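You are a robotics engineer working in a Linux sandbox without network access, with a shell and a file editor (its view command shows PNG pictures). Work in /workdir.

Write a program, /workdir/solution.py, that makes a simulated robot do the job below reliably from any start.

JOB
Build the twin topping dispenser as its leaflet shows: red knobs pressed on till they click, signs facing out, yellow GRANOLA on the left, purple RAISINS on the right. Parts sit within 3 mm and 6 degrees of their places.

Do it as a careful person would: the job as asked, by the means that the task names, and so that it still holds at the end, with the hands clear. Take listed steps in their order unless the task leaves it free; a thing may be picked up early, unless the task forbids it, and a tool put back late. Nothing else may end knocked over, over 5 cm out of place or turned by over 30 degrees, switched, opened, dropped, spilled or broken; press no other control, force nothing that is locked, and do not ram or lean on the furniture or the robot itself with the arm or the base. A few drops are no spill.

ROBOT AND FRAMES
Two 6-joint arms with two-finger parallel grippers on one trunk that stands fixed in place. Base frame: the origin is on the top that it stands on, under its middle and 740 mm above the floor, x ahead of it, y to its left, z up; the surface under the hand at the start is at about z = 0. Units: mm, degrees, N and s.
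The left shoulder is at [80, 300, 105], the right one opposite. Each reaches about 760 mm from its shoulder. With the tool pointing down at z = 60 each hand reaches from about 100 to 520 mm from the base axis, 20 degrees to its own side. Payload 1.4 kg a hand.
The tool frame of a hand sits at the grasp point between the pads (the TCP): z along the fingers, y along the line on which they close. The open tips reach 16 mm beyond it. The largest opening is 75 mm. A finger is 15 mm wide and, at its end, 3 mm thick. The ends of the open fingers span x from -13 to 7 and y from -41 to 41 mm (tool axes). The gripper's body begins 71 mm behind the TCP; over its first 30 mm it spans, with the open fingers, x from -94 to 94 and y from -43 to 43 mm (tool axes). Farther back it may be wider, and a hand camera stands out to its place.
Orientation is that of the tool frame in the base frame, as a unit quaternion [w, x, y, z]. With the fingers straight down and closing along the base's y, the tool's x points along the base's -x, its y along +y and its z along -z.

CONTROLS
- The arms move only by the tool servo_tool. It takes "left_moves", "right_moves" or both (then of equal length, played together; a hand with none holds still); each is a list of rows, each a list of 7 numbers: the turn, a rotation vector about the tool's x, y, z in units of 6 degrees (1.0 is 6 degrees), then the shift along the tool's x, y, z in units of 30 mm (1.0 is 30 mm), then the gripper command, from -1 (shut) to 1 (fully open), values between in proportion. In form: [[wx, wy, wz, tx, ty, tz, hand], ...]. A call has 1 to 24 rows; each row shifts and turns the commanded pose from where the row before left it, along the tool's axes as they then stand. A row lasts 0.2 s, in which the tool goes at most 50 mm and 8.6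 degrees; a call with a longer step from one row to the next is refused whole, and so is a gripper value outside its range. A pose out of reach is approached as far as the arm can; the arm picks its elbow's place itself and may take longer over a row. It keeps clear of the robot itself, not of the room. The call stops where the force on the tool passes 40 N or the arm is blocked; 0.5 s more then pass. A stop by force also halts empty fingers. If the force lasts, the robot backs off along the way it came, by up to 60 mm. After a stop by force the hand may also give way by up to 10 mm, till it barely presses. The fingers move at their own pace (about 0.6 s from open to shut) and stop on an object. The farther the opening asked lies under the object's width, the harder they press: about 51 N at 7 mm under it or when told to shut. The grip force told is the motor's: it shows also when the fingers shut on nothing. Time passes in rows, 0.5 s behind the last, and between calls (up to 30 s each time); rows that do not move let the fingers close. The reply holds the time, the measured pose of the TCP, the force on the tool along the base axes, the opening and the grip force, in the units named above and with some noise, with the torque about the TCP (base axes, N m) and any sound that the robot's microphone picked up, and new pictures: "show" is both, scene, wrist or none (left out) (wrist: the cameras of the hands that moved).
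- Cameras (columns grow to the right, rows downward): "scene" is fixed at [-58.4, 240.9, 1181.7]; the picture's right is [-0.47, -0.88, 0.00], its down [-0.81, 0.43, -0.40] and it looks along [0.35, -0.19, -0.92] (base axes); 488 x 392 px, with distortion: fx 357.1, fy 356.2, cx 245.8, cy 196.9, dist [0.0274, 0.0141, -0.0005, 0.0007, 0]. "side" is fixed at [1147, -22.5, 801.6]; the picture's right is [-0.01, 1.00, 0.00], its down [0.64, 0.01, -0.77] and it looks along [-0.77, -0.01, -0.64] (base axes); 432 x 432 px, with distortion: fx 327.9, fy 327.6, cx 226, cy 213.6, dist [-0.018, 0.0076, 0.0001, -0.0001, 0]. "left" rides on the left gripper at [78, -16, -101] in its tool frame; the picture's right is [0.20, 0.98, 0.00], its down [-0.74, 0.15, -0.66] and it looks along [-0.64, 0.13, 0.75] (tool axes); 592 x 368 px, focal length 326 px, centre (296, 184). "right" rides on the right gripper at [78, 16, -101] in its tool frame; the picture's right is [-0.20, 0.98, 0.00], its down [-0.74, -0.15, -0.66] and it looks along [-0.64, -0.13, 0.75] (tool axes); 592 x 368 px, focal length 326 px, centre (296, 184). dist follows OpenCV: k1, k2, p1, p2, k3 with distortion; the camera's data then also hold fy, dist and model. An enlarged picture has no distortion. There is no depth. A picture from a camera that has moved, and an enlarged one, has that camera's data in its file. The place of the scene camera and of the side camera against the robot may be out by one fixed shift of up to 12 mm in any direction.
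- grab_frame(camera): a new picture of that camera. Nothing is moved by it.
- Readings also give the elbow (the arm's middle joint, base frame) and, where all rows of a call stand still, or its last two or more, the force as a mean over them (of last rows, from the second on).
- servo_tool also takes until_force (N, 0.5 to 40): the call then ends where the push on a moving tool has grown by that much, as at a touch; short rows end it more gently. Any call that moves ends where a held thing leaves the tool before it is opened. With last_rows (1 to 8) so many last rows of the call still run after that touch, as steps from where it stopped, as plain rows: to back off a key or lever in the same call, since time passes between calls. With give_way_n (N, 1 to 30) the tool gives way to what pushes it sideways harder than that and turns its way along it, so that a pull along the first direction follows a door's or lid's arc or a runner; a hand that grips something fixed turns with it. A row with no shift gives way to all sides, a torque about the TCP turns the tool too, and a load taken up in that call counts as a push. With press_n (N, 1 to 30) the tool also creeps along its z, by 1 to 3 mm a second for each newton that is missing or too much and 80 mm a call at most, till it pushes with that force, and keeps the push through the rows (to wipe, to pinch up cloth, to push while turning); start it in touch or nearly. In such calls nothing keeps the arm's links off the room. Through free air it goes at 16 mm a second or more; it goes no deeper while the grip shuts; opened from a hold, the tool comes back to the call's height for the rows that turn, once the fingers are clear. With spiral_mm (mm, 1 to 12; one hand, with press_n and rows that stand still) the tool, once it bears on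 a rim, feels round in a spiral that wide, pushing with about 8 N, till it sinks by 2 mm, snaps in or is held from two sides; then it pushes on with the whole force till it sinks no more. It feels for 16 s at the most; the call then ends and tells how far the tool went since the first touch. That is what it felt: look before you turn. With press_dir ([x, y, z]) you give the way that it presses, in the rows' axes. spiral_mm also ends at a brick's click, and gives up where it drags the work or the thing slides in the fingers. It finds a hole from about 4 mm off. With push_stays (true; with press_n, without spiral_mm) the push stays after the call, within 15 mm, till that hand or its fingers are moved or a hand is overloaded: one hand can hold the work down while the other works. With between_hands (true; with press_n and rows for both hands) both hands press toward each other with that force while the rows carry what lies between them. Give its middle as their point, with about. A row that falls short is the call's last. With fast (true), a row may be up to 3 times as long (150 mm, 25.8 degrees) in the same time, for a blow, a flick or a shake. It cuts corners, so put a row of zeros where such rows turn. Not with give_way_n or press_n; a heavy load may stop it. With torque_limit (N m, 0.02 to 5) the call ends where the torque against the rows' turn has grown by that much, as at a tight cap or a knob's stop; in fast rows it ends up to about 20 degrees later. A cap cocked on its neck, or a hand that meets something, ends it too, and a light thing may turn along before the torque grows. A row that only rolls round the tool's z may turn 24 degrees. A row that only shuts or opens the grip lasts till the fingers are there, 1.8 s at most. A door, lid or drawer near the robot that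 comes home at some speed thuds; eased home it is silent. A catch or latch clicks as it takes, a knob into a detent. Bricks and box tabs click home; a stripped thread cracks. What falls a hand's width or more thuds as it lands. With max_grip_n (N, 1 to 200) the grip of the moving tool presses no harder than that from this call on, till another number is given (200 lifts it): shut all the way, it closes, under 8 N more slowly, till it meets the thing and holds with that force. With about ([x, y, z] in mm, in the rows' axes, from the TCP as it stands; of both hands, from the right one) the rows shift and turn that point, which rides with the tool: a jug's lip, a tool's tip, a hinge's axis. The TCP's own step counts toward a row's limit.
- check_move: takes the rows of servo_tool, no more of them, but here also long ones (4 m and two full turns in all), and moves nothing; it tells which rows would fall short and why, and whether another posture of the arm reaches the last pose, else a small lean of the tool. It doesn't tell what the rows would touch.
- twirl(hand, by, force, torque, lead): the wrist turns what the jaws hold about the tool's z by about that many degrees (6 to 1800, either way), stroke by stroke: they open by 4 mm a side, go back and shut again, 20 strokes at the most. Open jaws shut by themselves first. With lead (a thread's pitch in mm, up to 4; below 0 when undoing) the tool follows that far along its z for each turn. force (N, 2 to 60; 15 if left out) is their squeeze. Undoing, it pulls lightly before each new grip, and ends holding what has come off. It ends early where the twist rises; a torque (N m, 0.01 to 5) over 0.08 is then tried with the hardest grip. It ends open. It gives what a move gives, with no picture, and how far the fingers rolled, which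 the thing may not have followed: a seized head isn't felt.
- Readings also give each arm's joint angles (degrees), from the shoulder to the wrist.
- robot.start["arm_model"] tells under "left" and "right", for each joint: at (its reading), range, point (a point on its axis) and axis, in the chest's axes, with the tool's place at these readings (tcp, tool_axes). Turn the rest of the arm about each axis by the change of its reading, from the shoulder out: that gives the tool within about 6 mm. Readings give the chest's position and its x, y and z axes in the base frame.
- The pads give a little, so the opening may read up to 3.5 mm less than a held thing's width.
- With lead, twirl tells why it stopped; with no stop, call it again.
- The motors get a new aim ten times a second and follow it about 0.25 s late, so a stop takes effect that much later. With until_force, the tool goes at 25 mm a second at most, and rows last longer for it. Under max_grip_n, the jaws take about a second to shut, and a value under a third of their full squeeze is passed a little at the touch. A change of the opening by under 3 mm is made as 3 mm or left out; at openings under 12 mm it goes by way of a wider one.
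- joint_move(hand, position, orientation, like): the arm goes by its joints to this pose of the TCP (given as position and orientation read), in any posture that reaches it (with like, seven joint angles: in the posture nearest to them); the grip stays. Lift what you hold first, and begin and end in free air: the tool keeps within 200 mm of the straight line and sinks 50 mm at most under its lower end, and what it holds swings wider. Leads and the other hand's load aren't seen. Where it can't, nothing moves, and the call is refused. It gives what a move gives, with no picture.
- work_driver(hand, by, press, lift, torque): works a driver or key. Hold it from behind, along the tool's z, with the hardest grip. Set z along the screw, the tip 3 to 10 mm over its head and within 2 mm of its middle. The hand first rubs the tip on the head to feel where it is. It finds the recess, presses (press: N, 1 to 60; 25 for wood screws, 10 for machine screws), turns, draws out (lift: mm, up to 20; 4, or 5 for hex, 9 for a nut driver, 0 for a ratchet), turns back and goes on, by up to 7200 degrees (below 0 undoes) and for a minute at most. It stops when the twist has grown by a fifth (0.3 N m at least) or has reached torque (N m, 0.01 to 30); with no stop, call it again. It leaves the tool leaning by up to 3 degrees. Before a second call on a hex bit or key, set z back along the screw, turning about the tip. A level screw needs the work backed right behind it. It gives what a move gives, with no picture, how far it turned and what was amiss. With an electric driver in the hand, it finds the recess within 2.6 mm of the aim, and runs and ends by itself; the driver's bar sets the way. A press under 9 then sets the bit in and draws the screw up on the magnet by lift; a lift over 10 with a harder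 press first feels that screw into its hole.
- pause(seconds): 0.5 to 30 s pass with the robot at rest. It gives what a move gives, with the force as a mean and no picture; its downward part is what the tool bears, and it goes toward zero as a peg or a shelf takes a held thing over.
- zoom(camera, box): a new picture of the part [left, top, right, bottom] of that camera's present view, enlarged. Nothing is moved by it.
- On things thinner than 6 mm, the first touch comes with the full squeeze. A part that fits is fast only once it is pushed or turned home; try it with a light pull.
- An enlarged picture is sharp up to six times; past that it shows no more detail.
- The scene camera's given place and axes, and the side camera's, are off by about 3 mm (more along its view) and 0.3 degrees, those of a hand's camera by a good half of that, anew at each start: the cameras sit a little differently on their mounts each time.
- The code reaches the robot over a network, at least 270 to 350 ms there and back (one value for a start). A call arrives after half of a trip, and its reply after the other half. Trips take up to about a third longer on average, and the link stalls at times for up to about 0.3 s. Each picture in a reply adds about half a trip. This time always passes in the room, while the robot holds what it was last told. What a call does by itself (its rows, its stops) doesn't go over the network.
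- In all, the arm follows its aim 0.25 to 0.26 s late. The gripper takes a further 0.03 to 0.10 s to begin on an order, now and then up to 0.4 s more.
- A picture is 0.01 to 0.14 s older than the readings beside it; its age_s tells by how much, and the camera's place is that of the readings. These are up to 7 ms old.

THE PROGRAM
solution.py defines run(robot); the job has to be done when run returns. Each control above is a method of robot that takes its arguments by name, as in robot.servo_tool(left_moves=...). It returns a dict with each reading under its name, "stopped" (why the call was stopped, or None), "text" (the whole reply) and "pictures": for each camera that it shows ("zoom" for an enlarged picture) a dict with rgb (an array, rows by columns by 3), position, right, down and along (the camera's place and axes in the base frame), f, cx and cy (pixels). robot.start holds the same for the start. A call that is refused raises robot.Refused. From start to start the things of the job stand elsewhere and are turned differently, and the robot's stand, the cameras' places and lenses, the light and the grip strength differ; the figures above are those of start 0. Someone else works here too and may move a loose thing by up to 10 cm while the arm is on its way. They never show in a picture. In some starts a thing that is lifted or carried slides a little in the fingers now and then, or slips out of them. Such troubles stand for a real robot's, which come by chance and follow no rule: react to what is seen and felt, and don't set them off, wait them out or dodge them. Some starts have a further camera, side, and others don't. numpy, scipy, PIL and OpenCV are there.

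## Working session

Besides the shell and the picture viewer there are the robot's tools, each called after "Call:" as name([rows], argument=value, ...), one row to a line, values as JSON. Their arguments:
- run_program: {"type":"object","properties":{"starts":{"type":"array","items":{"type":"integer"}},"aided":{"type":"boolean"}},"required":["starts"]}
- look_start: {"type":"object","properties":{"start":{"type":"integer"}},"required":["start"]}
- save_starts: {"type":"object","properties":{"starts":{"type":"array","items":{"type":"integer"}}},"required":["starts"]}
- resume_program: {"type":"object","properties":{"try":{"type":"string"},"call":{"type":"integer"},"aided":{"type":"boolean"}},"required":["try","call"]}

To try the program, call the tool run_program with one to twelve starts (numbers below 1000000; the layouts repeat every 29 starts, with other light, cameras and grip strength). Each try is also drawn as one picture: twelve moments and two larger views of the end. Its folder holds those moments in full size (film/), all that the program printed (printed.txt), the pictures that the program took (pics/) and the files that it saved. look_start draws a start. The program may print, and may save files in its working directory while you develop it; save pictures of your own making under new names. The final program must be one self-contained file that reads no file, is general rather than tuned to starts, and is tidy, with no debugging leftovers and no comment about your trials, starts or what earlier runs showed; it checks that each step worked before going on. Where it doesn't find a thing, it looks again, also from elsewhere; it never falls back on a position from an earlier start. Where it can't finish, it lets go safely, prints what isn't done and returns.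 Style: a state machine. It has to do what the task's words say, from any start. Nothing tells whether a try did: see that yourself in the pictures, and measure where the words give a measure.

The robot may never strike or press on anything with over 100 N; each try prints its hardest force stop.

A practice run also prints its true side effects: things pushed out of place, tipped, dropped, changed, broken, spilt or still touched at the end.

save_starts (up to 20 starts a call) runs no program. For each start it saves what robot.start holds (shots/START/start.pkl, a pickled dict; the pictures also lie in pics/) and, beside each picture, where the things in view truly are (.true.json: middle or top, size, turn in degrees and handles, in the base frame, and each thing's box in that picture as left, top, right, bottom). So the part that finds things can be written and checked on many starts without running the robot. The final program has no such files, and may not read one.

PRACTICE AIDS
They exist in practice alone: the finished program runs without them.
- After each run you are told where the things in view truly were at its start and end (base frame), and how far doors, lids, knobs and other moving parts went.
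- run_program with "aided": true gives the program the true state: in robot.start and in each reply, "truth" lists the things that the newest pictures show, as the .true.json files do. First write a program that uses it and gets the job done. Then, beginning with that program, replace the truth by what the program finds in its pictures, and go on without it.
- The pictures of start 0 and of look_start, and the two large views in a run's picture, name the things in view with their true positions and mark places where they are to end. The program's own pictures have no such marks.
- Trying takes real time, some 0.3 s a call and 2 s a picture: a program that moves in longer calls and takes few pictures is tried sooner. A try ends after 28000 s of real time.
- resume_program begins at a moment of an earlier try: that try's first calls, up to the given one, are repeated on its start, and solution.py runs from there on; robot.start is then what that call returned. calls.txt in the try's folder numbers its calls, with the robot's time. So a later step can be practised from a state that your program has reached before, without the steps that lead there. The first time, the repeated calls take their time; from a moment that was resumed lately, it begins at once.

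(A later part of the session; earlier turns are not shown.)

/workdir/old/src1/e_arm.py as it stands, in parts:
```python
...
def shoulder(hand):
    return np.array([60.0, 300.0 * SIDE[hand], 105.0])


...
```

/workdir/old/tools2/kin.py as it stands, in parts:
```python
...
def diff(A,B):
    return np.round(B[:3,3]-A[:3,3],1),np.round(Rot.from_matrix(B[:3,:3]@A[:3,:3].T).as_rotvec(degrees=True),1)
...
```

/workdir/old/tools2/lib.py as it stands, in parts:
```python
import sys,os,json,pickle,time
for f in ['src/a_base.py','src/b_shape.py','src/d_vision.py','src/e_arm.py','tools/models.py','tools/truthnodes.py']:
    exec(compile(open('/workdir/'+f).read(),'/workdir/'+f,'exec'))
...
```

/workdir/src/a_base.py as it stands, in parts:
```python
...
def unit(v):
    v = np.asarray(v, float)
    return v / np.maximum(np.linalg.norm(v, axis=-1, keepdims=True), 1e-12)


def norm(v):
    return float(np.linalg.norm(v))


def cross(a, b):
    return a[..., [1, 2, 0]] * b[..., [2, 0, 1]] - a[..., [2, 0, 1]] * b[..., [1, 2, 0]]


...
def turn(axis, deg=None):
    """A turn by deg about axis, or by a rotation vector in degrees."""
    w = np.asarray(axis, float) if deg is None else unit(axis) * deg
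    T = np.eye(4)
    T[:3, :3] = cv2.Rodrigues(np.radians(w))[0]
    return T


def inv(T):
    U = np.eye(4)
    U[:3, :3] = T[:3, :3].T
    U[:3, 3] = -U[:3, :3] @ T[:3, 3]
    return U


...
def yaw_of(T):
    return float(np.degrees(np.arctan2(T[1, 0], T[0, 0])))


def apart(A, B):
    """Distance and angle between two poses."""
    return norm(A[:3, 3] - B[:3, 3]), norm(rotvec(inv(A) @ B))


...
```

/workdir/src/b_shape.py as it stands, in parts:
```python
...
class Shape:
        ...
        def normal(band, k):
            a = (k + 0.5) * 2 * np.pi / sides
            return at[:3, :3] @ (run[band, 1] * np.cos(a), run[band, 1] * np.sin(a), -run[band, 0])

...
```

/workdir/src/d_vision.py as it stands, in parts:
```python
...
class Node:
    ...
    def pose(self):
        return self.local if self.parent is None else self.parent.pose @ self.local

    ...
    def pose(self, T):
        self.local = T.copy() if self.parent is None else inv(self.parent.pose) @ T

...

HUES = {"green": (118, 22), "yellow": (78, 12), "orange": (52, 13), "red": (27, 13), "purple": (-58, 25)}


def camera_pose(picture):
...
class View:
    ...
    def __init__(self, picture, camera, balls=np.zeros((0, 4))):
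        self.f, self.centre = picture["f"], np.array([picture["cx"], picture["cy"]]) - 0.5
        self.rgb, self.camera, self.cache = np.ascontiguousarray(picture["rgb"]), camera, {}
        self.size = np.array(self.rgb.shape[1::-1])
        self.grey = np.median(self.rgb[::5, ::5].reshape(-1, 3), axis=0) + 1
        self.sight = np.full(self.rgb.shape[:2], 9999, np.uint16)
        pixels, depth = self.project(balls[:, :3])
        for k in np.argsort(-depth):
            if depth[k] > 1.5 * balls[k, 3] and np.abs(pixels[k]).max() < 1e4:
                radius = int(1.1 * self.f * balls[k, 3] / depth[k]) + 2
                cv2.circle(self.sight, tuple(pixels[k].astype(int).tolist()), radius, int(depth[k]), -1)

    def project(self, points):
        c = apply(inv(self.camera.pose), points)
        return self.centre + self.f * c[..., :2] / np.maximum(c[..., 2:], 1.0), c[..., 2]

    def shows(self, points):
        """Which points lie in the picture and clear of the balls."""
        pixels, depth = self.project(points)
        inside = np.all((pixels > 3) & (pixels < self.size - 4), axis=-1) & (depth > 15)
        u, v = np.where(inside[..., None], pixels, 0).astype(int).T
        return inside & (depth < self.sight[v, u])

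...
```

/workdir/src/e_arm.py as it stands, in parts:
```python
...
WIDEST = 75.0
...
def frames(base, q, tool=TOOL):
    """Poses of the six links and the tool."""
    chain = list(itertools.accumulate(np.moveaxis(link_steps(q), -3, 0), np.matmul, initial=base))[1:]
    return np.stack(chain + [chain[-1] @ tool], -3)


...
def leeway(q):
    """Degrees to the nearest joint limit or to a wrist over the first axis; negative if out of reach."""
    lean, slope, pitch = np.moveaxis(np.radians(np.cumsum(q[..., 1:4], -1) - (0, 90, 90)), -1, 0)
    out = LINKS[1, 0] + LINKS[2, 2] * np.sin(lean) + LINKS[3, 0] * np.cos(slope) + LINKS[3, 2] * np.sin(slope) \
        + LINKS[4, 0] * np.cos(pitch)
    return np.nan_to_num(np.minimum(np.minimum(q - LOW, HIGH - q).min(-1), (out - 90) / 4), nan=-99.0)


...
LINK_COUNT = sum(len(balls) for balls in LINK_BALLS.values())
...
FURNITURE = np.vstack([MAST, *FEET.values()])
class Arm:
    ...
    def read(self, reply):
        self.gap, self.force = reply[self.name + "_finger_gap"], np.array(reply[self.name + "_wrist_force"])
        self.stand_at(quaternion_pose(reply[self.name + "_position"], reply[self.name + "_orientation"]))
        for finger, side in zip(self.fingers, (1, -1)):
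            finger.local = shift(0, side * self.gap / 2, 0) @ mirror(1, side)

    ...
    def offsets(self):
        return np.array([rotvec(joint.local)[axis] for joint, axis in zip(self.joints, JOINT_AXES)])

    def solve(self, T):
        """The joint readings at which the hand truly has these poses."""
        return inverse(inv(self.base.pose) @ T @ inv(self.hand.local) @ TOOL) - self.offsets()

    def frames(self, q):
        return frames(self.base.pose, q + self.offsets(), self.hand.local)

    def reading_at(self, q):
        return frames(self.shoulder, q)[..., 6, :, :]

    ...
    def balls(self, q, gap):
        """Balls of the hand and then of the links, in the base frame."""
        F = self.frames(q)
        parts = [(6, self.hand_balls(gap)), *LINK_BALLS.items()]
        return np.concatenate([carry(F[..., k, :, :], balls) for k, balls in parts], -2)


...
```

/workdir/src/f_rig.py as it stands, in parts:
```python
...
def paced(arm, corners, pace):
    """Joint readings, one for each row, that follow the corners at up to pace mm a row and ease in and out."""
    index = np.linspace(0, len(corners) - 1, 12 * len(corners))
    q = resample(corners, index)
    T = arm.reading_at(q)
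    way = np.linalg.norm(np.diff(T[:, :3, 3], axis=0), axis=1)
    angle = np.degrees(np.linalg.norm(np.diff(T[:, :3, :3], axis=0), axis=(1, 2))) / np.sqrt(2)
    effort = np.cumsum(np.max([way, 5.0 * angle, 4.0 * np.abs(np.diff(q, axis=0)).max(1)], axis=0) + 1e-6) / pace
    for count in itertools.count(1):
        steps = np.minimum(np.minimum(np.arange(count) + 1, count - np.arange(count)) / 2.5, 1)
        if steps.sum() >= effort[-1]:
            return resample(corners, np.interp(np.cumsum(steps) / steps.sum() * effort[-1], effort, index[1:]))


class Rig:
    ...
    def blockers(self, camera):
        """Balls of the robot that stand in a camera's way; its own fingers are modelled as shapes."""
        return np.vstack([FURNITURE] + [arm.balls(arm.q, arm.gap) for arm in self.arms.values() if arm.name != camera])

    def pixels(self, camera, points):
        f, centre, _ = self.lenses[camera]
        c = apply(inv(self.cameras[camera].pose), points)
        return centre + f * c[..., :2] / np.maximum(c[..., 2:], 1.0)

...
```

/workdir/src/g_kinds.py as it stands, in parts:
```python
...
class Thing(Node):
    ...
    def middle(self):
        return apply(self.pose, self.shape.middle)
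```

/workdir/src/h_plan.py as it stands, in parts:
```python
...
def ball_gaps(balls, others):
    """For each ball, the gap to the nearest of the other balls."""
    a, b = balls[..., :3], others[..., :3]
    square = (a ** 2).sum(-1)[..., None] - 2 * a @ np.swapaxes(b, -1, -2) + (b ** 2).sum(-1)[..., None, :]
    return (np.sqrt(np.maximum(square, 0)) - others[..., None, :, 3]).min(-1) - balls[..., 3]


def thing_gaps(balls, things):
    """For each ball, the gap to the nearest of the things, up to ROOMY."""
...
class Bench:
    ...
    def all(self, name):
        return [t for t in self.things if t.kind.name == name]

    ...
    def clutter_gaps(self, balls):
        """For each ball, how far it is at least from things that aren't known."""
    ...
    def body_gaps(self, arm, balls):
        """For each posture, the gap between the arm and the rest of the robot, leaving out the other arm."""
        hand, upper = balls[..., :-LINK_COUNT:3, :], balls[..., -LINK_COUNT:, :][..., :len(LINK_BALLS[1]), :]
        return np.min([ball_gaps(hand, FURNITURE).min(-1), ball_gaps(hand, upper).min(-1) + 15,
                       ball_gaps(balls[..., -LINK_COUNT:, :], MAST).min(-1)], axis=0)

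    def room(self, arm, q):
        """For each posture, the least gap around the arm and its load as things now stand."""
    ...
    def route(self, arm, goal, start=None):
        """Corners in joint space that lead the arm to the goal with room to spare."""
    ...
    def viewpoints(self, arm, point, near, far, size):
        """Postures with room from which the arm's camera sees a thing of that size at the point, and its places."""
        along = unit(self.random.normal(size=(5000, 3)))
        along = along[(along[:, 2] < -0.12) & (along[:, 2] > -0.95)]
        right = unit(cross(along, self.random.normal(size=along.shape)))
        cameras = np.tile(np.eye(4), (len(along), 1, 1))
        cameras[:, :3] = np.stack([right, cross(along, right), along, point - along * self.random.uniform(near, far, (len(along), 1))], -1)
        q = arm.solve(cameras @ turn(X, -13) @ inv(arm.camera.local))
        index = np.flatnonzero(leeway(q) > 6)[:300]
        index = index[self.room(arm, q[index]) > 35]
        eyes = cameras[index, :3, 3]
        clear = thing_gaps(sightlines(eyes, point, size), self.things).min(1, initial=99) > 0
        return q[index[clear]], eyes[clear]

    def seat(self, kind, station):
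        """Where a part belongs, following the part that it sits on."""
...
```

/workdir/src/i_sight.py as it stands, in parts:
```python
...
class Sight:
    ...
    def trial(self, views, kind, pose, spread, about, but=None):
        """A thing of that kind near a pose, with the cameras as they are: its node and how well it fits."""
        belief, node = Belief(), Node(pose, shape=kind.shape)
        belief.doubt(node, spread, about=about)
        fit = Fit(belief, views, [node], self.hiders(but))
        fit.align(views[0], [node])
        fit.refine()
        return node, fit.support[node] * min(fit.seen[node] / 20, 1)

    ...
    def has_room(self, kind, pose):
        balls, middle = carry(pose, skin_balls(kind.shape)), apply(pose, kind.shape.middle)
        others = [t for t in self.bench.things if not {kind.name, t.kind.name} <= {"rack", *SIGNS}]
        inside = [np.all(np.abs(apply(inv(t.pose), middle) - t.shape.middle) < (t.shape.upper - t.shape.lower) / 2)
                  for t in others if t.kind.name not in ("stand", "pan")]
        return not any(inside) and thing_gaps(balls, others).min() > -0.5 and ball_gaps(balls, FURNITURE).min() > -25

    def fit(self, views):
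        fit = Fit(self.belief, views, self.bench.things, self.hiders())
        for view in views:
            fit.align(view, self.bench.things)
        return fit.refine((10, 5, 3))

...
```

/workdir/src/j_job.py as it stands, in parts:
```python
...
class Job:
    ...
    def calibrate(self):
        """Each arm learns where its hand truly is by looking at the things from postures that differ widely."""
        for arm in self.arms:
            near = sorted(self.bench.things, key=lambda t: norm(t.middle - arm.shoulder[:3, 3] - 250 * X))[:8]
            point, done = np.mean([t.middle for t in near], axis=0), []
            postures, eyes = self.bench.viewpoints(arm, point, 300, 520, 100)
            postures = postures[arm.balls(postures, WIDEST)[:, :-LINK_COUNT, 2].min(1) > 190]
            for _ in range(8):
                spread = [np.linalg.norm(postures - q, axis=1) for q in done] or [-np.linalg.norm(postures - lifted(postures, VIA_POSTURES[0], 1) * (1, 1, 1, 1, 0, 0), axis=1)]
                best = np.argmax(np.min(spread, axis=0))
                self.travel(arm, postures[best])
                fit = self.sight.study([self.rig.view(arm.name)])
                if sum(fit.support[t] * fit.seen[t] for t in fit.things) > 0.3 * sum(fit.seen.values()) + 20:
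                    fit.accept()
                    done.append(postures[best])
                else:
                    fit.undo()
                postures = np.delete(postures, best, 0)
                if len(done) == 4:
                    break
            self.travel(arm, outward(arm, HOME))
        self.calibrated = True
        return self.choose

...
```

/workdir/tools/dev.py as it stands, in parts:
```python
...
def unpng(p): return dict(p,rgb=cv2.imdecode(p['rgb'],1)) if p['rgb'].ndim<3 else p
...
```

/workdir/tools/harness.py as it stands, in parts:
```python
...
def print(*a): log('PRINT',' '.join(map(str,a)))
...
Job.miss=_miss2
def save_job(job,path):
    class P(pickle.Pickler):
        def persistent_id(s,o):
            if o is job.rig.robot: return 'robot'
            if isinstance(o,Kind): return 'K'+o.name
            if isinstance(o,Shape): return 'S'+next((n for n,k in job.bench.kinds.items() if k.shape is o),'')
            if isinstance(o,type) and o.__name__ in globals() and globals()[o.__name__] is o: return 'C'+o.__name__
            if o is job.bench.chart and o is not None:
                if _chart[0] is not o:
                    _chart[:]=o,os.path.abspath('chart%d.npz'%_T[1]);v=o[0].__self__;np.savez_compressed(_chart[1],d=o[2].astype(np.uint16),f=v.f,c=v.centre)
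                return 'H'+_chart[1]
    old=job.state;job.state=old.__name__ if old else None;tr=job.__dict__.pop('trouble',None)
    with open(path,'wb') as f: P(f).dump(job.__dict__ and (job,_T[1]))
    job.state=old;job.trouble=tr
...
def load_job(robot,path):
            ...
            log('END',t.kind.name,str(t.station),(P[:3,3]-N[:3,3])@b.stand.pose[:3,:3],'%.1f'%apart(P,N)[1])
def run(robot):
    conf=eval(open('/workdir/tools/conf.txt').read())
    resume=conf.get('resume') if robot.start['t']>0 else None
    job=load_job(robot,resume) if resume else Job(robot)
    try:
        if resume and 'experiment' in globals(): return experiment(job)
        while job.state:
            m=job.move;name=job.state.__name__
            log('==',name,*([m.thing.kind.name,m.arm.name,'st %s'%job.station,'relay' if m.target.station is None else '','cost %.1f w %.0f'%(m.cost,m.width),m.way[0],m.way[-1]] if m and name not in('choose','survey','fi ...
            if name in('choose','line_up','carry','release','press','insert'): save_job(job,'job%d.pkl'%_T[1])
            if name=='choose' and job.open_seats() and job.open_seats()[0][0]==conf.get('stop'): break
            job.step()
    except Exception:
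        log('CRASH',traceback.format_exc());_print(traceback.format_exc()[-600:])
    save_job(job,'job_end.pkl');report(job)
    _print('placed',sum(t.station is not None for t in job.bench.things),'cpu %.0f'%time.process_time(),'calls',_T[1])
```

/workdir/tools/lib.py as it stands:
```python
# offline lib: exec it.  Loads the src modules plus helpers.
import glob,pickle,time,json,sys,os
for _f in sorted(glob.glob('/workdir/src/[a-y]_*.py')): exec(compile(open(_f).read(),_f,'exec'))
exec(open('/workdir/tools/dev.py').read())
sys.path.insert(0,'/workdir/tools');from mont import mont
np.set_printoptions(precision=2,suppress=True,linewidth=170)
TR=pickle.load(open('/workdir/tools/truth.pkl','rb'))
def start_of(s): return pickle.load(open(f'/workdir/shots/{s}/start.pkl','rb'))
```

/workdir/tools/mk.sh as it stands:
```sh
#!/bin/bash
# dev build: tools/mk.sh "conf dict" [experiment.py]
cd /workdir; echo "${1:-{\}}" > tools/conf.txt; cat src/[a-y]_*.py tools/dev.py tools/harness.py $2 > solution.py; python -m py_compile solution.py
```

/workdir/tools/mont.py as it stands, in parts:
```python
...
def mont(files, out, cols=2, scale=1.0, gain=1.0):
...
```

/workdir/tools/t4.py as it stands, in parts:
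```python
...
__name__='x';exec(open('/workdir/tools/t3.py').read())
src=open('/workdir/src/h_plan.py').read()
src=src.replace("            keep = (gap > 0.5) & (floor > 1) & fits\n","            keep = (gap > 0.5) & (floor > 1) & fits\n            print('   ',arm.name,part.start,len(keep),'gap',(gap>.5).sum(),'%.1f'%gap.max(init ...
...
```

Call:
run_program(starts=[0,2])

```text
start 0: the program ran to its end; ended at 25 s after 12 calls; force stops 0; side effects: none; picture: runs/012_start0/film.png
truly, at the start (base frame, mm): dispenser stand middle [334.0, 2.0, 54.0], turned -93.0 degrees; catch pan middle [353.0, 309.0, 11.0], turned -80.0 degrees; black chute middle [279.0, 196.0, 19.0], turned -69.0 degrees; wheel housing middle [104.0, 75.0, 20.0], turned 23.0 degrees; paddle wheel middle [492.0, 72.0, 21.0], turned -90.0 degrees; clear hopper middle [575.0, 398.0, 53.0], turned -156.0 degrees; granola sign middle [458.0, -7.0, 22.0], turned -102.0 degrees; hopper cover middle [485.0, 195.0, 16.0], turned -90.0 degrees; catch pan middle [406.0, -384.0, 11.0], turned -153.0 degrees; black chute middle [239.0, -218.0, 19.0], turned 164.0 degrees; wheel housing middle [323.0, -189.0, 20.0], turned 87.0 degrees; paddle wheel middle [480.0, -104.0, 21.0], turned -87.0 degrees; clear hopper middle [620.0, -384.0, 53.0], turned 120.0 degrees; raisins sign middle [509.0, -19.0, 22.0], turned -102.0 degrees; hopper cover middle [485.0, -215.0, 16.0], turned -90.0 degrees; red knob middle [138.0, 177.0, 15.0], turned 55.0 degrees
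truly, at the end (base frame, mm): dispenser stand middle [334.0, 2.0, 54.0], turned -93.0 degrees; catch pan middle [353.0, 309.0, 11.0], turned -80.0 degrees; black chute middle [279.0, 196.0, 19.0], turned -69.0 degrees; wheel housing middle [104.0, 75.0, 20.0], turned 23.0 degrees; paddle wheel middle [492.0, 72.0, 21.0], turned -90.0 degrees; clear hopper middle [575.0, 398.0, 53.0], turned -156.0 degrees; granola sign middle [458.0, -7.0, 22.0], turned -102.0 degrees; hopper cover middle [485.0, 195.0, 16.0], turned -90.0 degrees; catch pan middle [406.0, -384.0, 11.0], turned -153.0 degrees; black chute middle [239.0, -218.0, 19.0], turned 164.0 degrees; wheel housing middle [323.0, -189.0, 20.0], turned 87.0 degrees; paddle wheel middle [480.0, -104.0, 21.0], turned -87.0 degrees; clear hopper middle [620.0, -384.0, 53.0], turned 120.0 degrees; raisins sign middle [509.0, -19.0, 22.0], turned -102.0 degrees; hopper cover middle [485.0, -215.0, 16.0], turned -90.0 degrees; red knob middle [138.0, 177.0, 15.0], turned 55.0 degrees
placed 0 cpu 12 calls 11

start 2: the program ran to its end; ended at 15 s after 11 calls; force stops 0; side effects: none; picture: runs/012_start2/film.png
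truly, at the start (base frame, mm): dispenser stand middle [328.0, -203.0, 54.0], turned -94.0 degrees; catch pan middle [198.0, 156.0, 11.0], turned 88.0 degrees; black chute middle [193.0, -15.0, 19.0], turned 2.0 degrees; wheel housing middle [325.0, 68.0, 20.0], turned 50.0 degrees; paddle wheel middle [490.0, -141.0, 21.0], turned -92.0 degrees; clear hopper middle [628.0, 91.0, 53.0], turned -20.0 degrees; granola sign middle [447.0, -224.0, 22.0], turned -90.0 degrees; hopper cover middle [464.0, 19.0, 16.0], turned -81.0 degrees; catch pan middle [330.0, -645.0, 11.0], turned 68.0 degrees; black chute middle [166.0, -430.0, 19.0], turned -15.0 degrees; wheel housing middle [156.0, -331.0, 20.0], turned -163.0 degrees; paddle wheel middle [482.0, -308.0, 21.0], turned -88.0 degrees; clear hopper middle [534.0, -555.0, 53.0], turned -18.0 degrees; raisins sign middle [499.0, -225.0, 22.0], turned -90.0 degrees; hopper cover middle [311.0, -469.0, 16.0], turned 104.0 degrees; red knob middle [80.0, -81.0, 15.0], turned -144.0 degrees
truly, at the end (base frame, mm): dispenser stand middle [328.0, -203.0, 54.0], turned -94.0 degrees; catch pan middle [198.0, 156.0, 11.0], turned 88.0 degrees; black chute middle [193.0, -15.0, 19.0], turned 2.0 degrees; wheel housing middle [325.0, 68.0, 20.0], turned 50.0 degrees; paddle wheel middle [490.0, -141.0, 21.0], turned -92.0 degrees; clear hopper middle [628.0, 91.0, 53.0], turned -20.0 degrees; granola sign middle [447.0, -224.0, 22.0], turned -90.0 degrees; hopper cover middle [464.0, 19.0, 16.0], turned -81.0 degrees; catch pan middle [330.0, -645.0, 11.0], turned 68.0 degrees; black chute middle [166.0, -430.0, 19.0], turned -15.0 degrees; wheel housing middle [156.0, -331.0, 20.0], turned -163.0 degrees; paddle wheel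 middle [482.0, -308.0, 21.0], turned -88.0 degrees; clear hopper middle [534.0, -555.0, 53.0], turned -18.0 degrees; raisins sign middle [499.0, -225.0, 22.0], turned -90.0 degrees; hopper cover middle [311.0, -469.0, 16.0], turned 104.0 degrees; red knob middle [80.0, -81.0, 15.0], turned -144.0 degrees
f.state = self.state()
                 ~~~~~~~~~~^^
  File "solution.py", line 1859, in calibrate
    best = np.argmax(np.min(spread, axis=0))
    return _wrapfunc(a, 'argmax', axis=axis, out=out, **kwds)
    return bound(*args, **kwds)
ValueError: attempt to get argmax of an empty sequence

placed 0 cpu 11 calls 11
```

```bash
cd /workdir && cat runs/012_start0/log.txt | cut -c1-220; cat tools/t3.py
```

```text
   0.0 c0 == wake cpu 1
   9.4 c2    mv l n34 lag [ 0.1 -0.1  0.3 -3.0 -2.1 -0.1] F [-2.2  1.4  4.9] gap 75.0
   9.4 c2    mv r n34 lag [-0.3  0.4 -0.1 -0.8 -1.6 -0.2] F [ 0.1 -1.1  0.8] gap 75.0
   9.4 c2 == survey cpu 1
   9.4 c11   look1 sc 0.2s lea 213/0.58 sta 419/0.48 pan 117/0.54 pan 105/0.50 whe 65/0.59 whe 65/0.56 rac 95/0.57 hou 72/0.72 hou 70/0.69 cov 73/0.67 cov 67/0.62 chu 51/0.60 chu 50/0.56
   9.4 c11 PRINT missing ['hopper']
   9.4 c11 == calibrate cpu 11
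   9.4 c11 PRINT calibrate: servo_tool was refused: row 1 steps farther than a row can; nothing moved
   9.4 c11 == recover cpu 12
exec(open('/workdir/tools/lib.py').read())
class R:
    Refused=Exception
_K=make_kinds();make_kinds=lambda:_K
def bench_of(s):
    r=R();r.start=start_of(s);rig=Rig(r);b=Bench(rig)
    for k,T in truth_poses(TR[s]): b.things.append(Thing(b.kinds[k],T))
    y=(b.all('cover')[0].pose[1,3]+b.all('cover')[1].pose[1,3])/2
    b.things.append(Thing(b.kinds['leaflet'],flat(552,y,-90)));b.clutter_gaps=lambda balls:np.maximum(np.minimum(np.minimum(650-balls[...,0],balls[...,1]+760),max(t.middle[1] for t in b.things)+120-balls[...,1]),balls[...,2]-170)-balls[...,3];return b
def tilt(T): return np.degrees(np.arccos(-T[2,2]))
def simulate(s,only=None):
    b=bench_of(s);line='%2d '%s;t0=time.time()
    for step in STEPS:
        for st,name in enumerate(step):
            loose=[t for t in b.all(name) if t.station is None]
            if not loose: loose=[t for t in b.all(name)];loose=[Thing(loose[0].kind,first[name])];b.things+=loose
            S=b.seat(loose[0].kind,st);th=min(loose,key=lambda t:(-1 if st==0 else 1)*np.dot(t.middle,b.stand.pose[:3,0]) *-1)
            if st==0: first={name:th.pose}
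            txt=''
            for k in range(4):
                if only and name not in only: break
                m=plan_move(b,th,st)
                if not np.isfinite(m.cost): txt+='XXX';break
                txt+=m.arm.name[0]
                if m.target.station is not None: txt+='%.0f'%m.cost+('d%d'%m.way[-1,2] if m.way[-1,2] and name!='chute' else '');break
                th.pose=m.target.pose;th.relays+=1
            th.pose=S;th.station=st;line+=(name[:3]+':' if st==0 else '/')+txt if txt else ''
        line+=' '
    print(line,'%.0fs'%(time.time()-t0),flush=True)
if __name__=='__main__':
    print({k:len(v.holds) for k,v in _K.items()})
    for s in eval(sys.argv[1]): simulate(s,sys.argv[2:] or None)
```

```bash
cd /workdir && cat > tools/ld.py <<'E'
# offline: exec it; load(path) gives a job from a pickle with current sources
exec(open('/workdir/tools/lib.py').read())
_src=open('/workdir/tools/harness.py').read()
exec(_src[_src.index('def save_job'):_src.index('def run(')].replace("_T[1]=n","pass"))
import io
class R:
    class Refused(Exception): pass
def load(path):
    class U(pickle.Unpickler): pass
    sys.modules.setdefault('solution',sys.modules['__main__'])
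    return load_job(R(),path)
def log(*a): print(*a)
E
cat > /tmp/d.py <<'E'
exec(open('/workdir/tools/ld.py').read())
job=load('runs/012_start0/job_end.pkl')
print(job.bench.things[0].pose)
a=job.arms[0];print(a.goal,a.q,apart(a.aim,a.reading_at(a.goal)))
def call(control,**k):
    for n,v in k.items():
        if n.endswith('moves'): print(np.array(v)[:4]*[6,6,6,30,30,30,1])
    raise SystemExit
job.rig.call=call
job.calibrate()
E
python /tmp/d.py; cat runs/012_start0/calls.txt | tail -2 | cut -c1-400
```

```text
[[  0.04   1.    -0.   550.73]
 [ -1.     0.04   0.   -55.76]
 [  0.     0.     1.     1.01]
 [  0.     0.     0.     1.  ]]
[135.  12.  35.  10.   0.   0.] [134.47  11.91  35.03  10.08   0.08   0.23] (0.0, 0.0)
10 13.6 s zoom
11 14.2 s zoomTraceback (most recent call last):
  File "/tmp/d.py", line 10, in <module>
    job.calibrate()
    ~~~~~~~~~~~~~^^
  File "/workdir/src/j_job.py", line 130, in calibrate
    best = np.argmax(np.min(spread, axis=0))
    return _wrapfunc(a, 'argmax', axis=axis, out=out, **kwds)
    return bound(*args, **kwds)
ValueError: attempt to get argmax of an empty sequence
```

```bash
cd /workdir && cat > /tmp/d.py <<'E'
exec(open('/workdir/tools/ld.py').read())
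job=load('runs/012_start0/job_end.pkl');b=job.bench
arm=job.arms[0]
near = sorted(b.things, key=lambda t: norm(t.middle - arm.shoulder[:3, 3] - 250 * X))[:8]
point = np.mean([t.middle for t in near], axis=0);print(point)
along = unit(b.random.normal(size=(5000, 3)))
along = along[(along[:, 2] < -0.12) & (along[:, 2] > -0.95)]
right = unit(cross(along, b.random.normal(size=along.shape)))
cameras = np.tile(np.eye(4), (len(along), 1, 1))
cameras[:, :3] = np.stack([right, cross(along, right), along, point - along * b.random.uniform(300, 520, (len(along), 1))], -1)
q = arm.solve(cameras @ turn(X, -13) @ inv(arm.camera.local))
index = np.flatnonzero(leeway(q) > 6);print(len(q),len(index))
r=b.room(arm,q[index]);print(np.percentile(r,[10,50,90]),(r>35).sum())
print(q[index][:10],r[:10])
E
python /tmp/d.py
```

```text
[315.82 118.75  21.98]
2054 41
[-100.74   33.38   45.  ] 20
[[-84.08  -6.41 116.15  77.84  47.98 102.17]
 [  6.96 -25.11 113.04  80.18 -25.61 111.86]
 [-84.     0.25 109.88  82.51  38.53 -48.64]
 [-74.86  -6.51 110.71  73.33  33.47 -99.11]
 [ 97.4   64.8  140.47  80.52 -35.13   9.38]
 [ 58.11  27.16 155.79  75.44 -64.12  45.19]
 [-80.13 -17.74 122.69  71.15  36.66 -41.32]
 [-88.92 -36.77 131.71  72.45  49.53 112.66]
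 [ 20.15   2.37 119.12  76.51 -54.53 -71.78]
 [-38.78 -31.32 121.7   65.95   5.22  58.5 ]] [  45.     45.     45.     33.38 -122.92  -37.29   45.     45.     12.     45.  ]
```

```bash
cd /workdir && python - <<'E'
p='src/f_rig.py';s=open(p).read()
s=s.replace("    effort = np.cumsum(np.max([way, 5.0 * angle, 4.0 * np.abs(np.diff(q, axis=0)).max(1)], axis=0) + 1e-6) / pace\n",
"    effort = np.max([way, 5.0 * angle, 4.0 * np.abs(np.diff(q, axis=0)).max(1)], axis=0) / pace\n    effort = np.cumsum(np.r_[0, effort + 1e-6])\n")
s=s.replace("effort, index[1:]))","effort, index))").replace("12 * len(corners))","24 * len(corners) - 23)")
open(p,'w').write(s)
p='src/h_plan.py';s=open(p).read()
old=s[s.index("        along = unit(self.random.normal(size=(5000, 3)))"):s.index("        eyes = cameras[index, :3, 3]")]
new='''        q = self.random.uniform((-100, -50, 40, 0, -60, -100), (100, 60, 150, 88, 60, 100), (4000, 6))
        cameras = arm.frames(q)[:, 6] @ arm.camera.local
        rays = point - cameras[:, :3, 3]
        along, distance = unit(rays), np.linalg.norm(rays, axis=1)
        right = unit(cross(cameras[:, :3, 1], along))
        cameras[:, :3, :3] = np.stack([right, cross(along, right), along], -1)
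        q = arm.solve(cameras @ turn(X, -13) @ inv(arm.camera.local))
        index = np.flatnonzero((leeway(q) > 6) & (distance > near) & (distance < far) & (along[:, 2] < -0.12))[:300]
        index = index[self.room(arm, q[index]) > 35]
'''
s=s.replace(old,new);open(p,'w').write(s)
E
cat > /tmp/d.py <<'E'
exec(open('/workdir/tools/ld.py').read())
for f in ('runs/012_start0/job_end.pkl','runs/012_start2/job_end.pkl'):
  job=load(f);b=job.bench
  for arm in job.arms:
    near = sorted(b.things, key=lambda t: norm(t.middle - arm.shoulder[:3, 3] - 250 * X))[:8]
    point = np.mean([t.middle for t in near], axis=0);t=time.time()
    q,e=b.viewpoints(arm,point,300,520,100);print(point,len(q),time.time()-t,q.std(0),(arm.balls(q, WIDEST)[:, :-LINK_COUNT, 2].min(1) > 190).sum())
    q,e=b.viewpoints(arm,b.seat(b.kinds['housing'],0)[:3,3],260,720,60);print(len(q),np.percentile(unit(e-b.seat(b.kinds['housing'],0)[:3,3])[:,2],[0,10,50]))
    t=time.time();r=b.route(arm,q[0]);print(np.array(r),time.time()-t)
E
python /tmp/d.py; python tools/t6.py runs/012_start0/pano.pkl runs/012_start2/pano.pkl | tail -20
```

```text
[315.82 118.75  21.98] 79 0.014795541763305664 [26.52 10.19 10.63  7.1  23.26 68.41] 9
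142 [0.14 0.27 0.55]
[[  3.81  -9.15 100.02  68.55 -53.13  78.19]
 [  3.81  -6.65 113.75  74.35 -53.13  78.19]] 0.023606300354003906
[ 361.09 -184.78   21.98] 118 0.02102041244506836 [32.37 10.43 10.9   7.53 27.59 66.99] 14
236 [0.12 0.25 0.5 ]
[[ 77.35 -48.69 137.82  38.34 -19.87  53.57]] 0.0166170597076416
[302.4   49.81  35.24] 0 0.023020505905151367 [nan nan nan nan nan nan] 0
0 012_start0 t 9.8 off [-15.  -8.] missing ['hopper'] bad ['hopper 999/0', 'hopper 999/0']
   leaflet 1.01,0.53(550,-55) 0.78,0.47(541,130) 0.77,0.45(417,96) 0.76,0.44(546,26)
   stand 1.01,0.56(319,-6) 0.98,0.52(319,-6) 0.66,0.46(459,672) 0.56,0.39(159,-798)
   pan 1.19,0.65(345,300) 1.07,0.56(395,-398) 0.94,0.46(345,300) 0.48,0.35(386,-418)
   wheel 1.25,0.66(486,63) 1.23,0.67(474,-111) 0.67,0.38(309,-599) 0.65,0.38(274,-606)
   knob 1.45,0.85(267,-310) 1.41,0.85(124,168) 0.73,0.46(282,-768) 0.65,0.36(741,192)
   granola 1.44,0.72(442,-15) 1.09,0.54(445,-4) 0.80,0.45(227,-586) 0.72,0.48(247,-585)
   raisins 0.99,0.55(493,-20) 0.92,0.54(489,-29) 0.33,0.40(443,-15) 0.30,0.37(65,55)
   rack 1.06,0.50(468,-19) 1.04,0.50(468,-19)
   housing 1.46,0.73(90,66) 1.28,0.60(309,-196) 0.67,0.40(462,506) 0.57,0.32(640,-261)
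   cover 1.32,0.65(468,186) 1.24,0.62(469,-221) 0.87,0.49(592,-789) 0.82,0.45(167,-631)
   chute 1.21,0.61(224,-226) 1.15,0.59(265,187) 0.55,0.32(127,-587) 0.54,0.32(284,463)
   hopper 0.47,0.35(358,798) 0.46,0.35(261,820) 0.45,0.38(334,-259) 0.43,0.37(327,199)
numpy/_core/_methods.py:222: RuntimeWarning: Degrees of freedom <= 0 for slice
  ret = _var(a, axis=axis, dtype=dtype, out=out, ddof=ddof,
numpy/_core/_methods.py:180: RuntimeWarning: invalid value encountered in divide
  arrmean = um.true_divide(arrmean, div, out=arrmean,
numpy/_core/_methods.py:211: RuntimeWarning: invalid value encountered in divide
  ret = um.true_divide(
Traceback (most recent call last):
  File "/tmp/d.py", line 8, in <module>
    q,e=b.viewpoints(arm,b.seat(b.kinds['housing'],0)[:3,3],260,720,60);print(len(q),np.percentile(unit(e-b.seat(b.kinds['housing'],0)[:3,3])[:,2],[0,10,50]))
                                                                                     ~~~~~~~~~~~~~^^^^^^^^^^^^^^^^^^^^^^^^^^^^^^^^^^^^^^^^^^^^^^^^^^^^^^^^^^^
IndexError: index -1 is out of bounds for axis 0 with size 0
```

```bash
cd /workdir && cat tools/t6.py; python tools/t6.py runs/011_start0/pano.pkl runs/012_start2/pano.pkl | grep -E "^[0-9]|hopper"; python - <<'E'
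exec(open('/workdir/tools/lib.py').read())
ims=[]
for f in ('011_start0','012_start0'):
    d=pickle.load(open(f'runs/{f}/pano.pkl','rb'));im=unpng(d['pic'])['rgb'][...,::-1];print(im.shape)
    ims+=[im[230:420,220:420],im[0:170,720:920]]
mont([cv2.resize(i,None,fx=2,fy=2) for i in ims],'v/a.png',4)
E
```

```text
import sys;A=sys.argv[1:]
__name__='x';exec(open('/workdir/tools/t3.py').read())
def layout_of(f): return int(f.split('start')[1].split('/')[0])%29
def test(f,show=False):
    d=pickle.load(open(f,'rb'));r=R();r.start=d['start'];rig=Rig(r)
    for h,a in rig.arms.items(): a.stand_at(a.reading_at(d['q'][h]))
    b=Bench(rig);S=Sight(b);v=View(unpng(d['pic']),rig.cameras['scene'],rig.blockers('scene'))
    t0=time.time();log={}
    class Spy(Sight):
        def rate(s,view,kind,score,pose):
            r=Sight.rate(s,view,kind,score,pose);log.setdefault(kind.name,[]).append((r[0],score,*r[1][:2,3]));return r
    S=Spy(b);S.find(v);t1=time.time();fit=S.study([v]);fit.accept()
    tr=truth_poses(TR[layout_of(f)]);off=np.median([min((t.pose[:3,3]-T[:3,3] for t in b.all(k)),key=norm) for k,T in tr if b.all(k)],axis=0)
    bad=[]
    for k,T in tr:
        e=[(norm(t.pose[:3,3]-off-T[:3,3]),apart(t.kind.twin(t.pose,T),T)[1]) for t in b.all(k)]
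        e=min(e) if e else (999,0)
        if e[0]>7 or (e[1]>9 and not(k in SIGNS and e[1]>170)): bad.append('%s %.0f/%.0f'%(k,*e))
    print(layout_of(f),f.split('/')[1],'t %.1f'%(t1-t0),'off',off[:2].round(),'missing',S.missing(),'bad',bad)
    if show:
        for name,x in log.items(): print('  ',name,' '.join('%.2f,%.2f(%d,%d)'%r for r in sorted(x)[::-1][:4]))
        cv2.imwrite('v/a.png',draw(v,b.things,gain=1.3,gap=3))
if A[0].endswith('pkl'): test(A[0],True)
else:
    for f in sorted(glob.glob('runs/*/pano.pkl')):
        if layout_of(f) in eval(A[0]) and (len(A)<2 or f.split('/')[1]>=A[1]): test(f)
0 011_start0 t 9.5 off [-15.  -8.] missing [] bad ['raisins 13/5']
   hopper 0.74,0.41(559,384) 0.66,0.40(601,-392) 0.43,0.31(427,474) 0.38,0.29(315,790)
(833, 1279, 3)
(978, 1285, 3)
```

View /workdir/v/a.png

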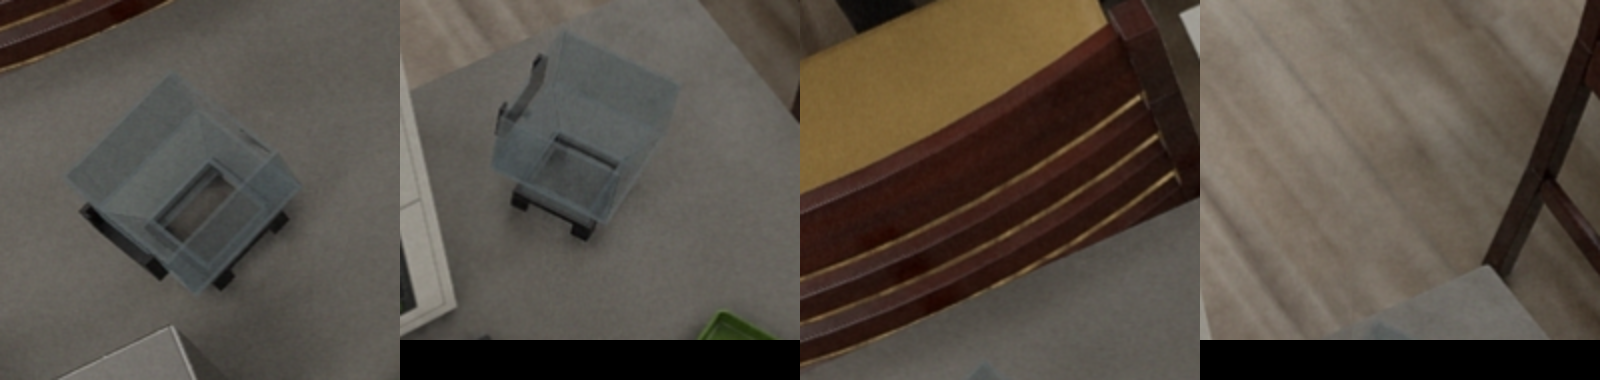

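```bash
cd /workdir && python - <<'E'
exec(open('/workdir/tools/lib.py').read())
ims=[]
for f in ('012_start0','012_start2'):
    d=pickle.load(open(f'runs/{f}/pano.pkl','rb'));im=unpng(d['pic'])['rgb'][...,::-1];print(im.shape,np.median(im[::5,::5].reshape(-1,3),axis=0))
    ims+=[cv2.resize(im,None,fx=.6,fy=.6,interpolation=cv2.INTER_AREA)]
mont(ims,'v/a.png',2)
E
```

```text
(978, 1285, 3) [77. 88. 99.]
(849, 1172, 3) [111. 129. 147.]
```

View /workdir/v/a.png

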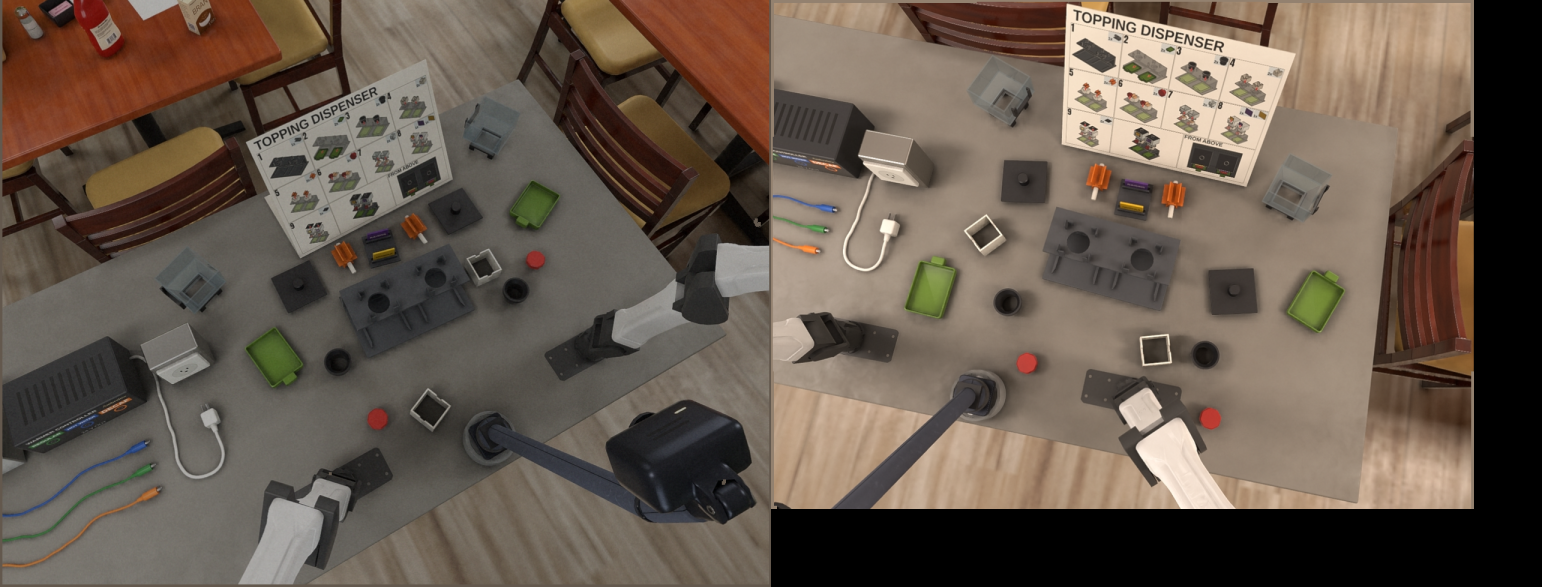

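```bash
cd /workdir && python - <<'E'
p='src/d_vision.py';s=open(p).read()
s=s.replace("        self.grey = np.median(self.rgb[::5, ::5].reshape(-1, 3), axis=0) + 1\n","")
s=s.replace('''                cv2.circle(self.sight, tuple(pixels[k].astype(int).tolist()), radius, int(depth[k]), -1)
''','''                cv2.circle(self.sight, tuple(pixels[k].astype(int).tolist()), radius, int(depth[k]), -1)
        u, v = self.project(TABLE_CORE[self.shows(TABLE_CORE)])[0].astype(int).T
        self.grey = np.percentile(self.rgb[v, u] if len(u) > 50 else self.rgb[::5, ::5].reshape(-1, 3), 60, axis=0) + 1
''')
s=s.replace('''"purple": (-58, 25)}
''','''"purple": (-58, 25)}
TABLE_CORE = np.mgrid[60:540:12, -540:540:12, 0:1].reshape(3, -1).T
''')
open(p,'w').write(s)
p='src/j_job.py';s=open(p).read()
s=s.replace("viewpoints(arm, point, 300, 520, 100)","viewpoints(arm, point, 300, 600, 200)").replace(":-LINK_COUNT, 2].min(1) > 190]",":-LINK_COUNT, 2].min(1) > 150]")
open(p,'w').write(s)
E
sed -i 's/300,520,100/300,600,200/; s/> 190/> 150/' /tmp/d.py; python /tmp/d.py;  python tools/t6.py runs/012_start0/pano.pkl | grep -E "^[0-9]|hopper"; python tools/t6.py 'range(29)'
```

```text
[315.82 118.75  21.98] 79 0.021631479263305664 [26.52 10.19 10.63  7.1  23.26 68.41] 42
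142 [0.14 0.27 0.55]
[[  3.81  -9.15 100.02  68.55 -53.13  78.19]
 [  3.81  -6.65 113.75  74.35 -53.13  78.19]] 0.034131765365600586
[ 361.09 -184.78   21.98] 119 0.024360179901123047 [32.35 10.43 10.92  7.52 27.55 67.15] 58
236 [0.12 0.25 0.5 ]
[[ 77.35 -48.69 137.82  38.34 -19.87  53.57]] 0.013503551483154297
[302.4   49.81  35.24] 0 0.02194499969482422 [nan nan nan nan nan nan] 0
0 012_start0 t 9.4 off [-15.  -8.] missing [] bad []
   hopper 0.87,0.56(559,384) 0.73,0.48(601,-392) 0.47,0.30(413,473) 0.41,0.29(574,419)
0 011_start0 t 9.0 off [-15.  -8.] missing [] bad ['raisins 13/5']
1 011_start1 t 9.3 off [8. 6.] missing [] bad []
0 012_start0 t 8.8 off [-15.  -8.] missing [] bad []
2 012_start2 t 8.5 off [ 1. -3.] missing [] bad []
numpy/_core/_methods.py:222: RuntimeWarning: Degrees of freedom <= 0 for slice
  ret = _var(a, axis=axis, dtype=dtype, out=out, ddof=ddof,
numpy/_core/_methods.py:180: RuntimeWarning: invalid value encountered in divide
  arrmean = um.true_divide(arrmean, div, out=arrmean,
numpy/_core/_methods.py:211: RuntimeWarning: invalid value encountered in divide
  ret = um.true_divide(
Traceback (most recent call last):
  File "/tmp/d.py", line 8, in <module>
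    q,e=b.viewpoints(arm,b.seat(b.kinds['housing'],0)[:3,3],260,720,60);print(len(q),np.percentile(unit(e-b.seat(b.kinds['housing'],0)[:3,3])[:,2],[0,10,50]))
                                                                                     ~~~~~~~~~~~~~^^^^^^^^^^^^^^^^^^^^^^^^^^^^^^^^^^^^^^^^^^^^^^^^^^^^^^^^^^^
IndexError: index -1 is out of bounds for axis 0 with size 0
```

```bash
cd /workdir && cat > /tmp/d.py <<'E'
exec(open('/workdir/tools/ld.py').read())
job=load('runs/012_start2/job_end.pkl');b=job.bench;arm=job.arms[0]
print([(t.kind.name,t.middle.round()) for t in b.things])
q=np.array([[0,0,100,60,0,0.],[-30,0,100,60,0,0]]);print(b.room(arm,q),arm.base.pose,arm.offsets(),arm.camera.local, arm.q)
balls=arm.balls(q,75);print(b.clutter_gaps(balls).min(1),b.body_gaps(arm,balls),thing_gaps(balls,b.things).min(1))
E
python /tmp/d.py; cat runs/012_start2/log.txt | cut -c1-200 | head
```

```text
[('leaflet', array([ 21., 323., 129.])), ('stand', array([ 328., -206.,   54.])), ('pan', array([202., 154.,  10.])), ('pan', array([ 330., -647.,   11.])), ('wheel', array([ 482., -312.,   20.])), ('wheel', array([ 491., -145.,   20.])), ('knob', array([  45., -463.,   15.])), ('knob', array([ 83., -82.,  15.])), ('granola', array([ 448., -228.,   22.])), ('raisins', array([ 496., -229.,   22.])), ('rack', array([ 474., -230.,    7.])), ('housing', array([ 157., -333.,   20.])), ('housing', array([328.,  65.,  20.])), ('cover', array([ 310., -471.,   16.])), ('cover', array([466.,  15.,  16.])), ('chute', array([ 166., -432.,   19.])), ('chute', array([196., -18.,  19.])), ('hopper', array([ 532., -559.,   53.])), ('hopper', array([632.,  87.,  53.]))]
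[-52.98 -52.98] [[  1.   0.   0.  60.]
 [  0.   1.   0. 300.]
 [  0.   0.   1. 105.]
 [  0.   0.   0.   1.]] [0. 0. 0. 0. 0. 0.] [[   0.2    -0.74   -0.64   76.11]
 [   0.98    0.15    0.13  -15.46]
 [   0.     -0.66    0.75 -101.19]
 [   0.      0.      0.      1.  ]] [135.14  12.36  33.69  10.99  -0.62  -0.17]
[-6.6 -5.3] [135.79 135.79] [-52.98 -52.98]
   0.0 c0 == wake cpu 1
   9.5 c2    mv l n35 lag [ 0.2 -0.1  0.5 -1.9  0.7 -1.7] F [ 1.6 -0.6 -3.3] gap 75.0
   9.5 c2    mv r n34 lag [-0.2  0.1 -0.3 -1.4 -0.1 -1.2] F [ 0.9  1.0 -1.1] gap 75.0
   9.5 c2 == survey cpu 1
   9.5 c11   look1 sc 0.2s lea 32/0.57 sta 367/0.58 pan 122/0.51 pan 124/0.46 whe 64/0.65 whe 66/0.62 kno 28/0.62 rac 94/0.57 hou 74/0.69 hou 68/0.73 cov 77/0.76 cov 74/0.59 chu 53/0.72 chu 52/0.66 ho
   9.5 c11 == calibrate cpu 11
   9.5 c11 CRASH Traceback (most recent call last):
  File "solution.py", line 2149, in run
    job.step()
    ~~~~~~~~^^
```

```bash
cd /workdir && python - <<'E'
p='src/i_sight.py';s=open(p).read()
s=s.replace("min(fit.seen[node] / 20, 1)","min(fit.seen[node] / max(20, 0.4 * kind.shape.radius), 1)")
s=s.replace("ball_gaps(balls, FURNITURE).min() > -25","ball_gaps(balls, self.rig.blockers(None)).min() > -25")
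open(p,'w').write(s)
p='tools/t6.py';s=open(p).read()
s=s.replace("'bad',bad)","'bad',bad,'leaf',[(t.pose[:2,3].round(),round(yaw_of(t.pose))) for t in b.all('leaflet')])")
open(p,'w').write(s)
E
python tools/t6.py runs/012_start2/pano.pkl;  python tools/t6.py 'range(29)'
```

```text
2 012_start2 t 9.6 off [ 1. -3.] missing [] bad [] leaf [(array([ 561., -259.]), -91)]
   leaflet 0.91,0.59(562,-258) 0.81,0.48(728,-328) 0.74,0.41(-12,421) 0.72,0.45(666,-20)
   stand 1.22,0.64(328,-206) 0.64,0.44(480,470) 0.60,0.44(365,-225) 0.54,0.38(479,405)
   pan 1.25,0.74(194,154) 1.14,0.69(322,-644) 0.49,0.33(354,-658) 0.19,0.28(481,332)
   wheel 1.30,0.66(492,-312) 1.27,0.65(501,-145) 0.77,0.47(776,10) 0.70,0.36(547,-797)
   knob 1.48,0.85(45,-463) 1.47,0.85(82,-82) 0.69,0.35(765,299) 0.47,0.32(764,0)
   granola 1.39,0.72(447,-228) 0.33,0.39(345,86) 0.31,0.40(149,-306) 0.31,0.39(164,-358)
   raisins 1.13,0.62(496,-229) 0.33,0.39(345,86) 0.31,0.40(149,-306) 0.31,0.37(447,-228)
   rack 1.07,0.50(473,-229) 0.99,0.50(473,-232) 0.80,0.50(531,-224)
   housing 1.49,0.81(156,-332) 1.35,0.62(328,65) 0.65,0.37(169,-385) 0.63,0.41(716,-52)
   cover 1.51,0.75(310,-470) 1.28,0.70(466,15) 1.01,0.52(467,6) 0.92,0.46(474,484)
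   chute 1.40,0.69(165,-431) 1.35,0.68(195,-18) 1.10,0.39(165,-431) 0.65,0.39(199,-50)
   hopper 1.04,0.63(533,-555) 0.95,0.55(633,90) 0.43,0.31(276,-203) 0.41,0.26(241,298)
0 011_start0 t 9.7 off [-15.  -8.] missing [] bad ['raisins 13/5'] leaf [(array([549., -55.]), -88)]
1 011_start1 t 9.3 off [8. 6.] missing [] bad [] leaf [(array([ 573., -298.]), -90)]
0 012_start0 t 8.3 off [-15.  -8.] missing [] bad [] leaf [(array([551., -56.]), -88)]
2 012_start2 t 8.0 off [ 1. -3.] missing [] bad [] leaf [(array([ 561., -259.]), -91)]
```

```bash
cd /workdir && tools/mk.sh "dict(stop='knob')"
```

```text
(no output)
```

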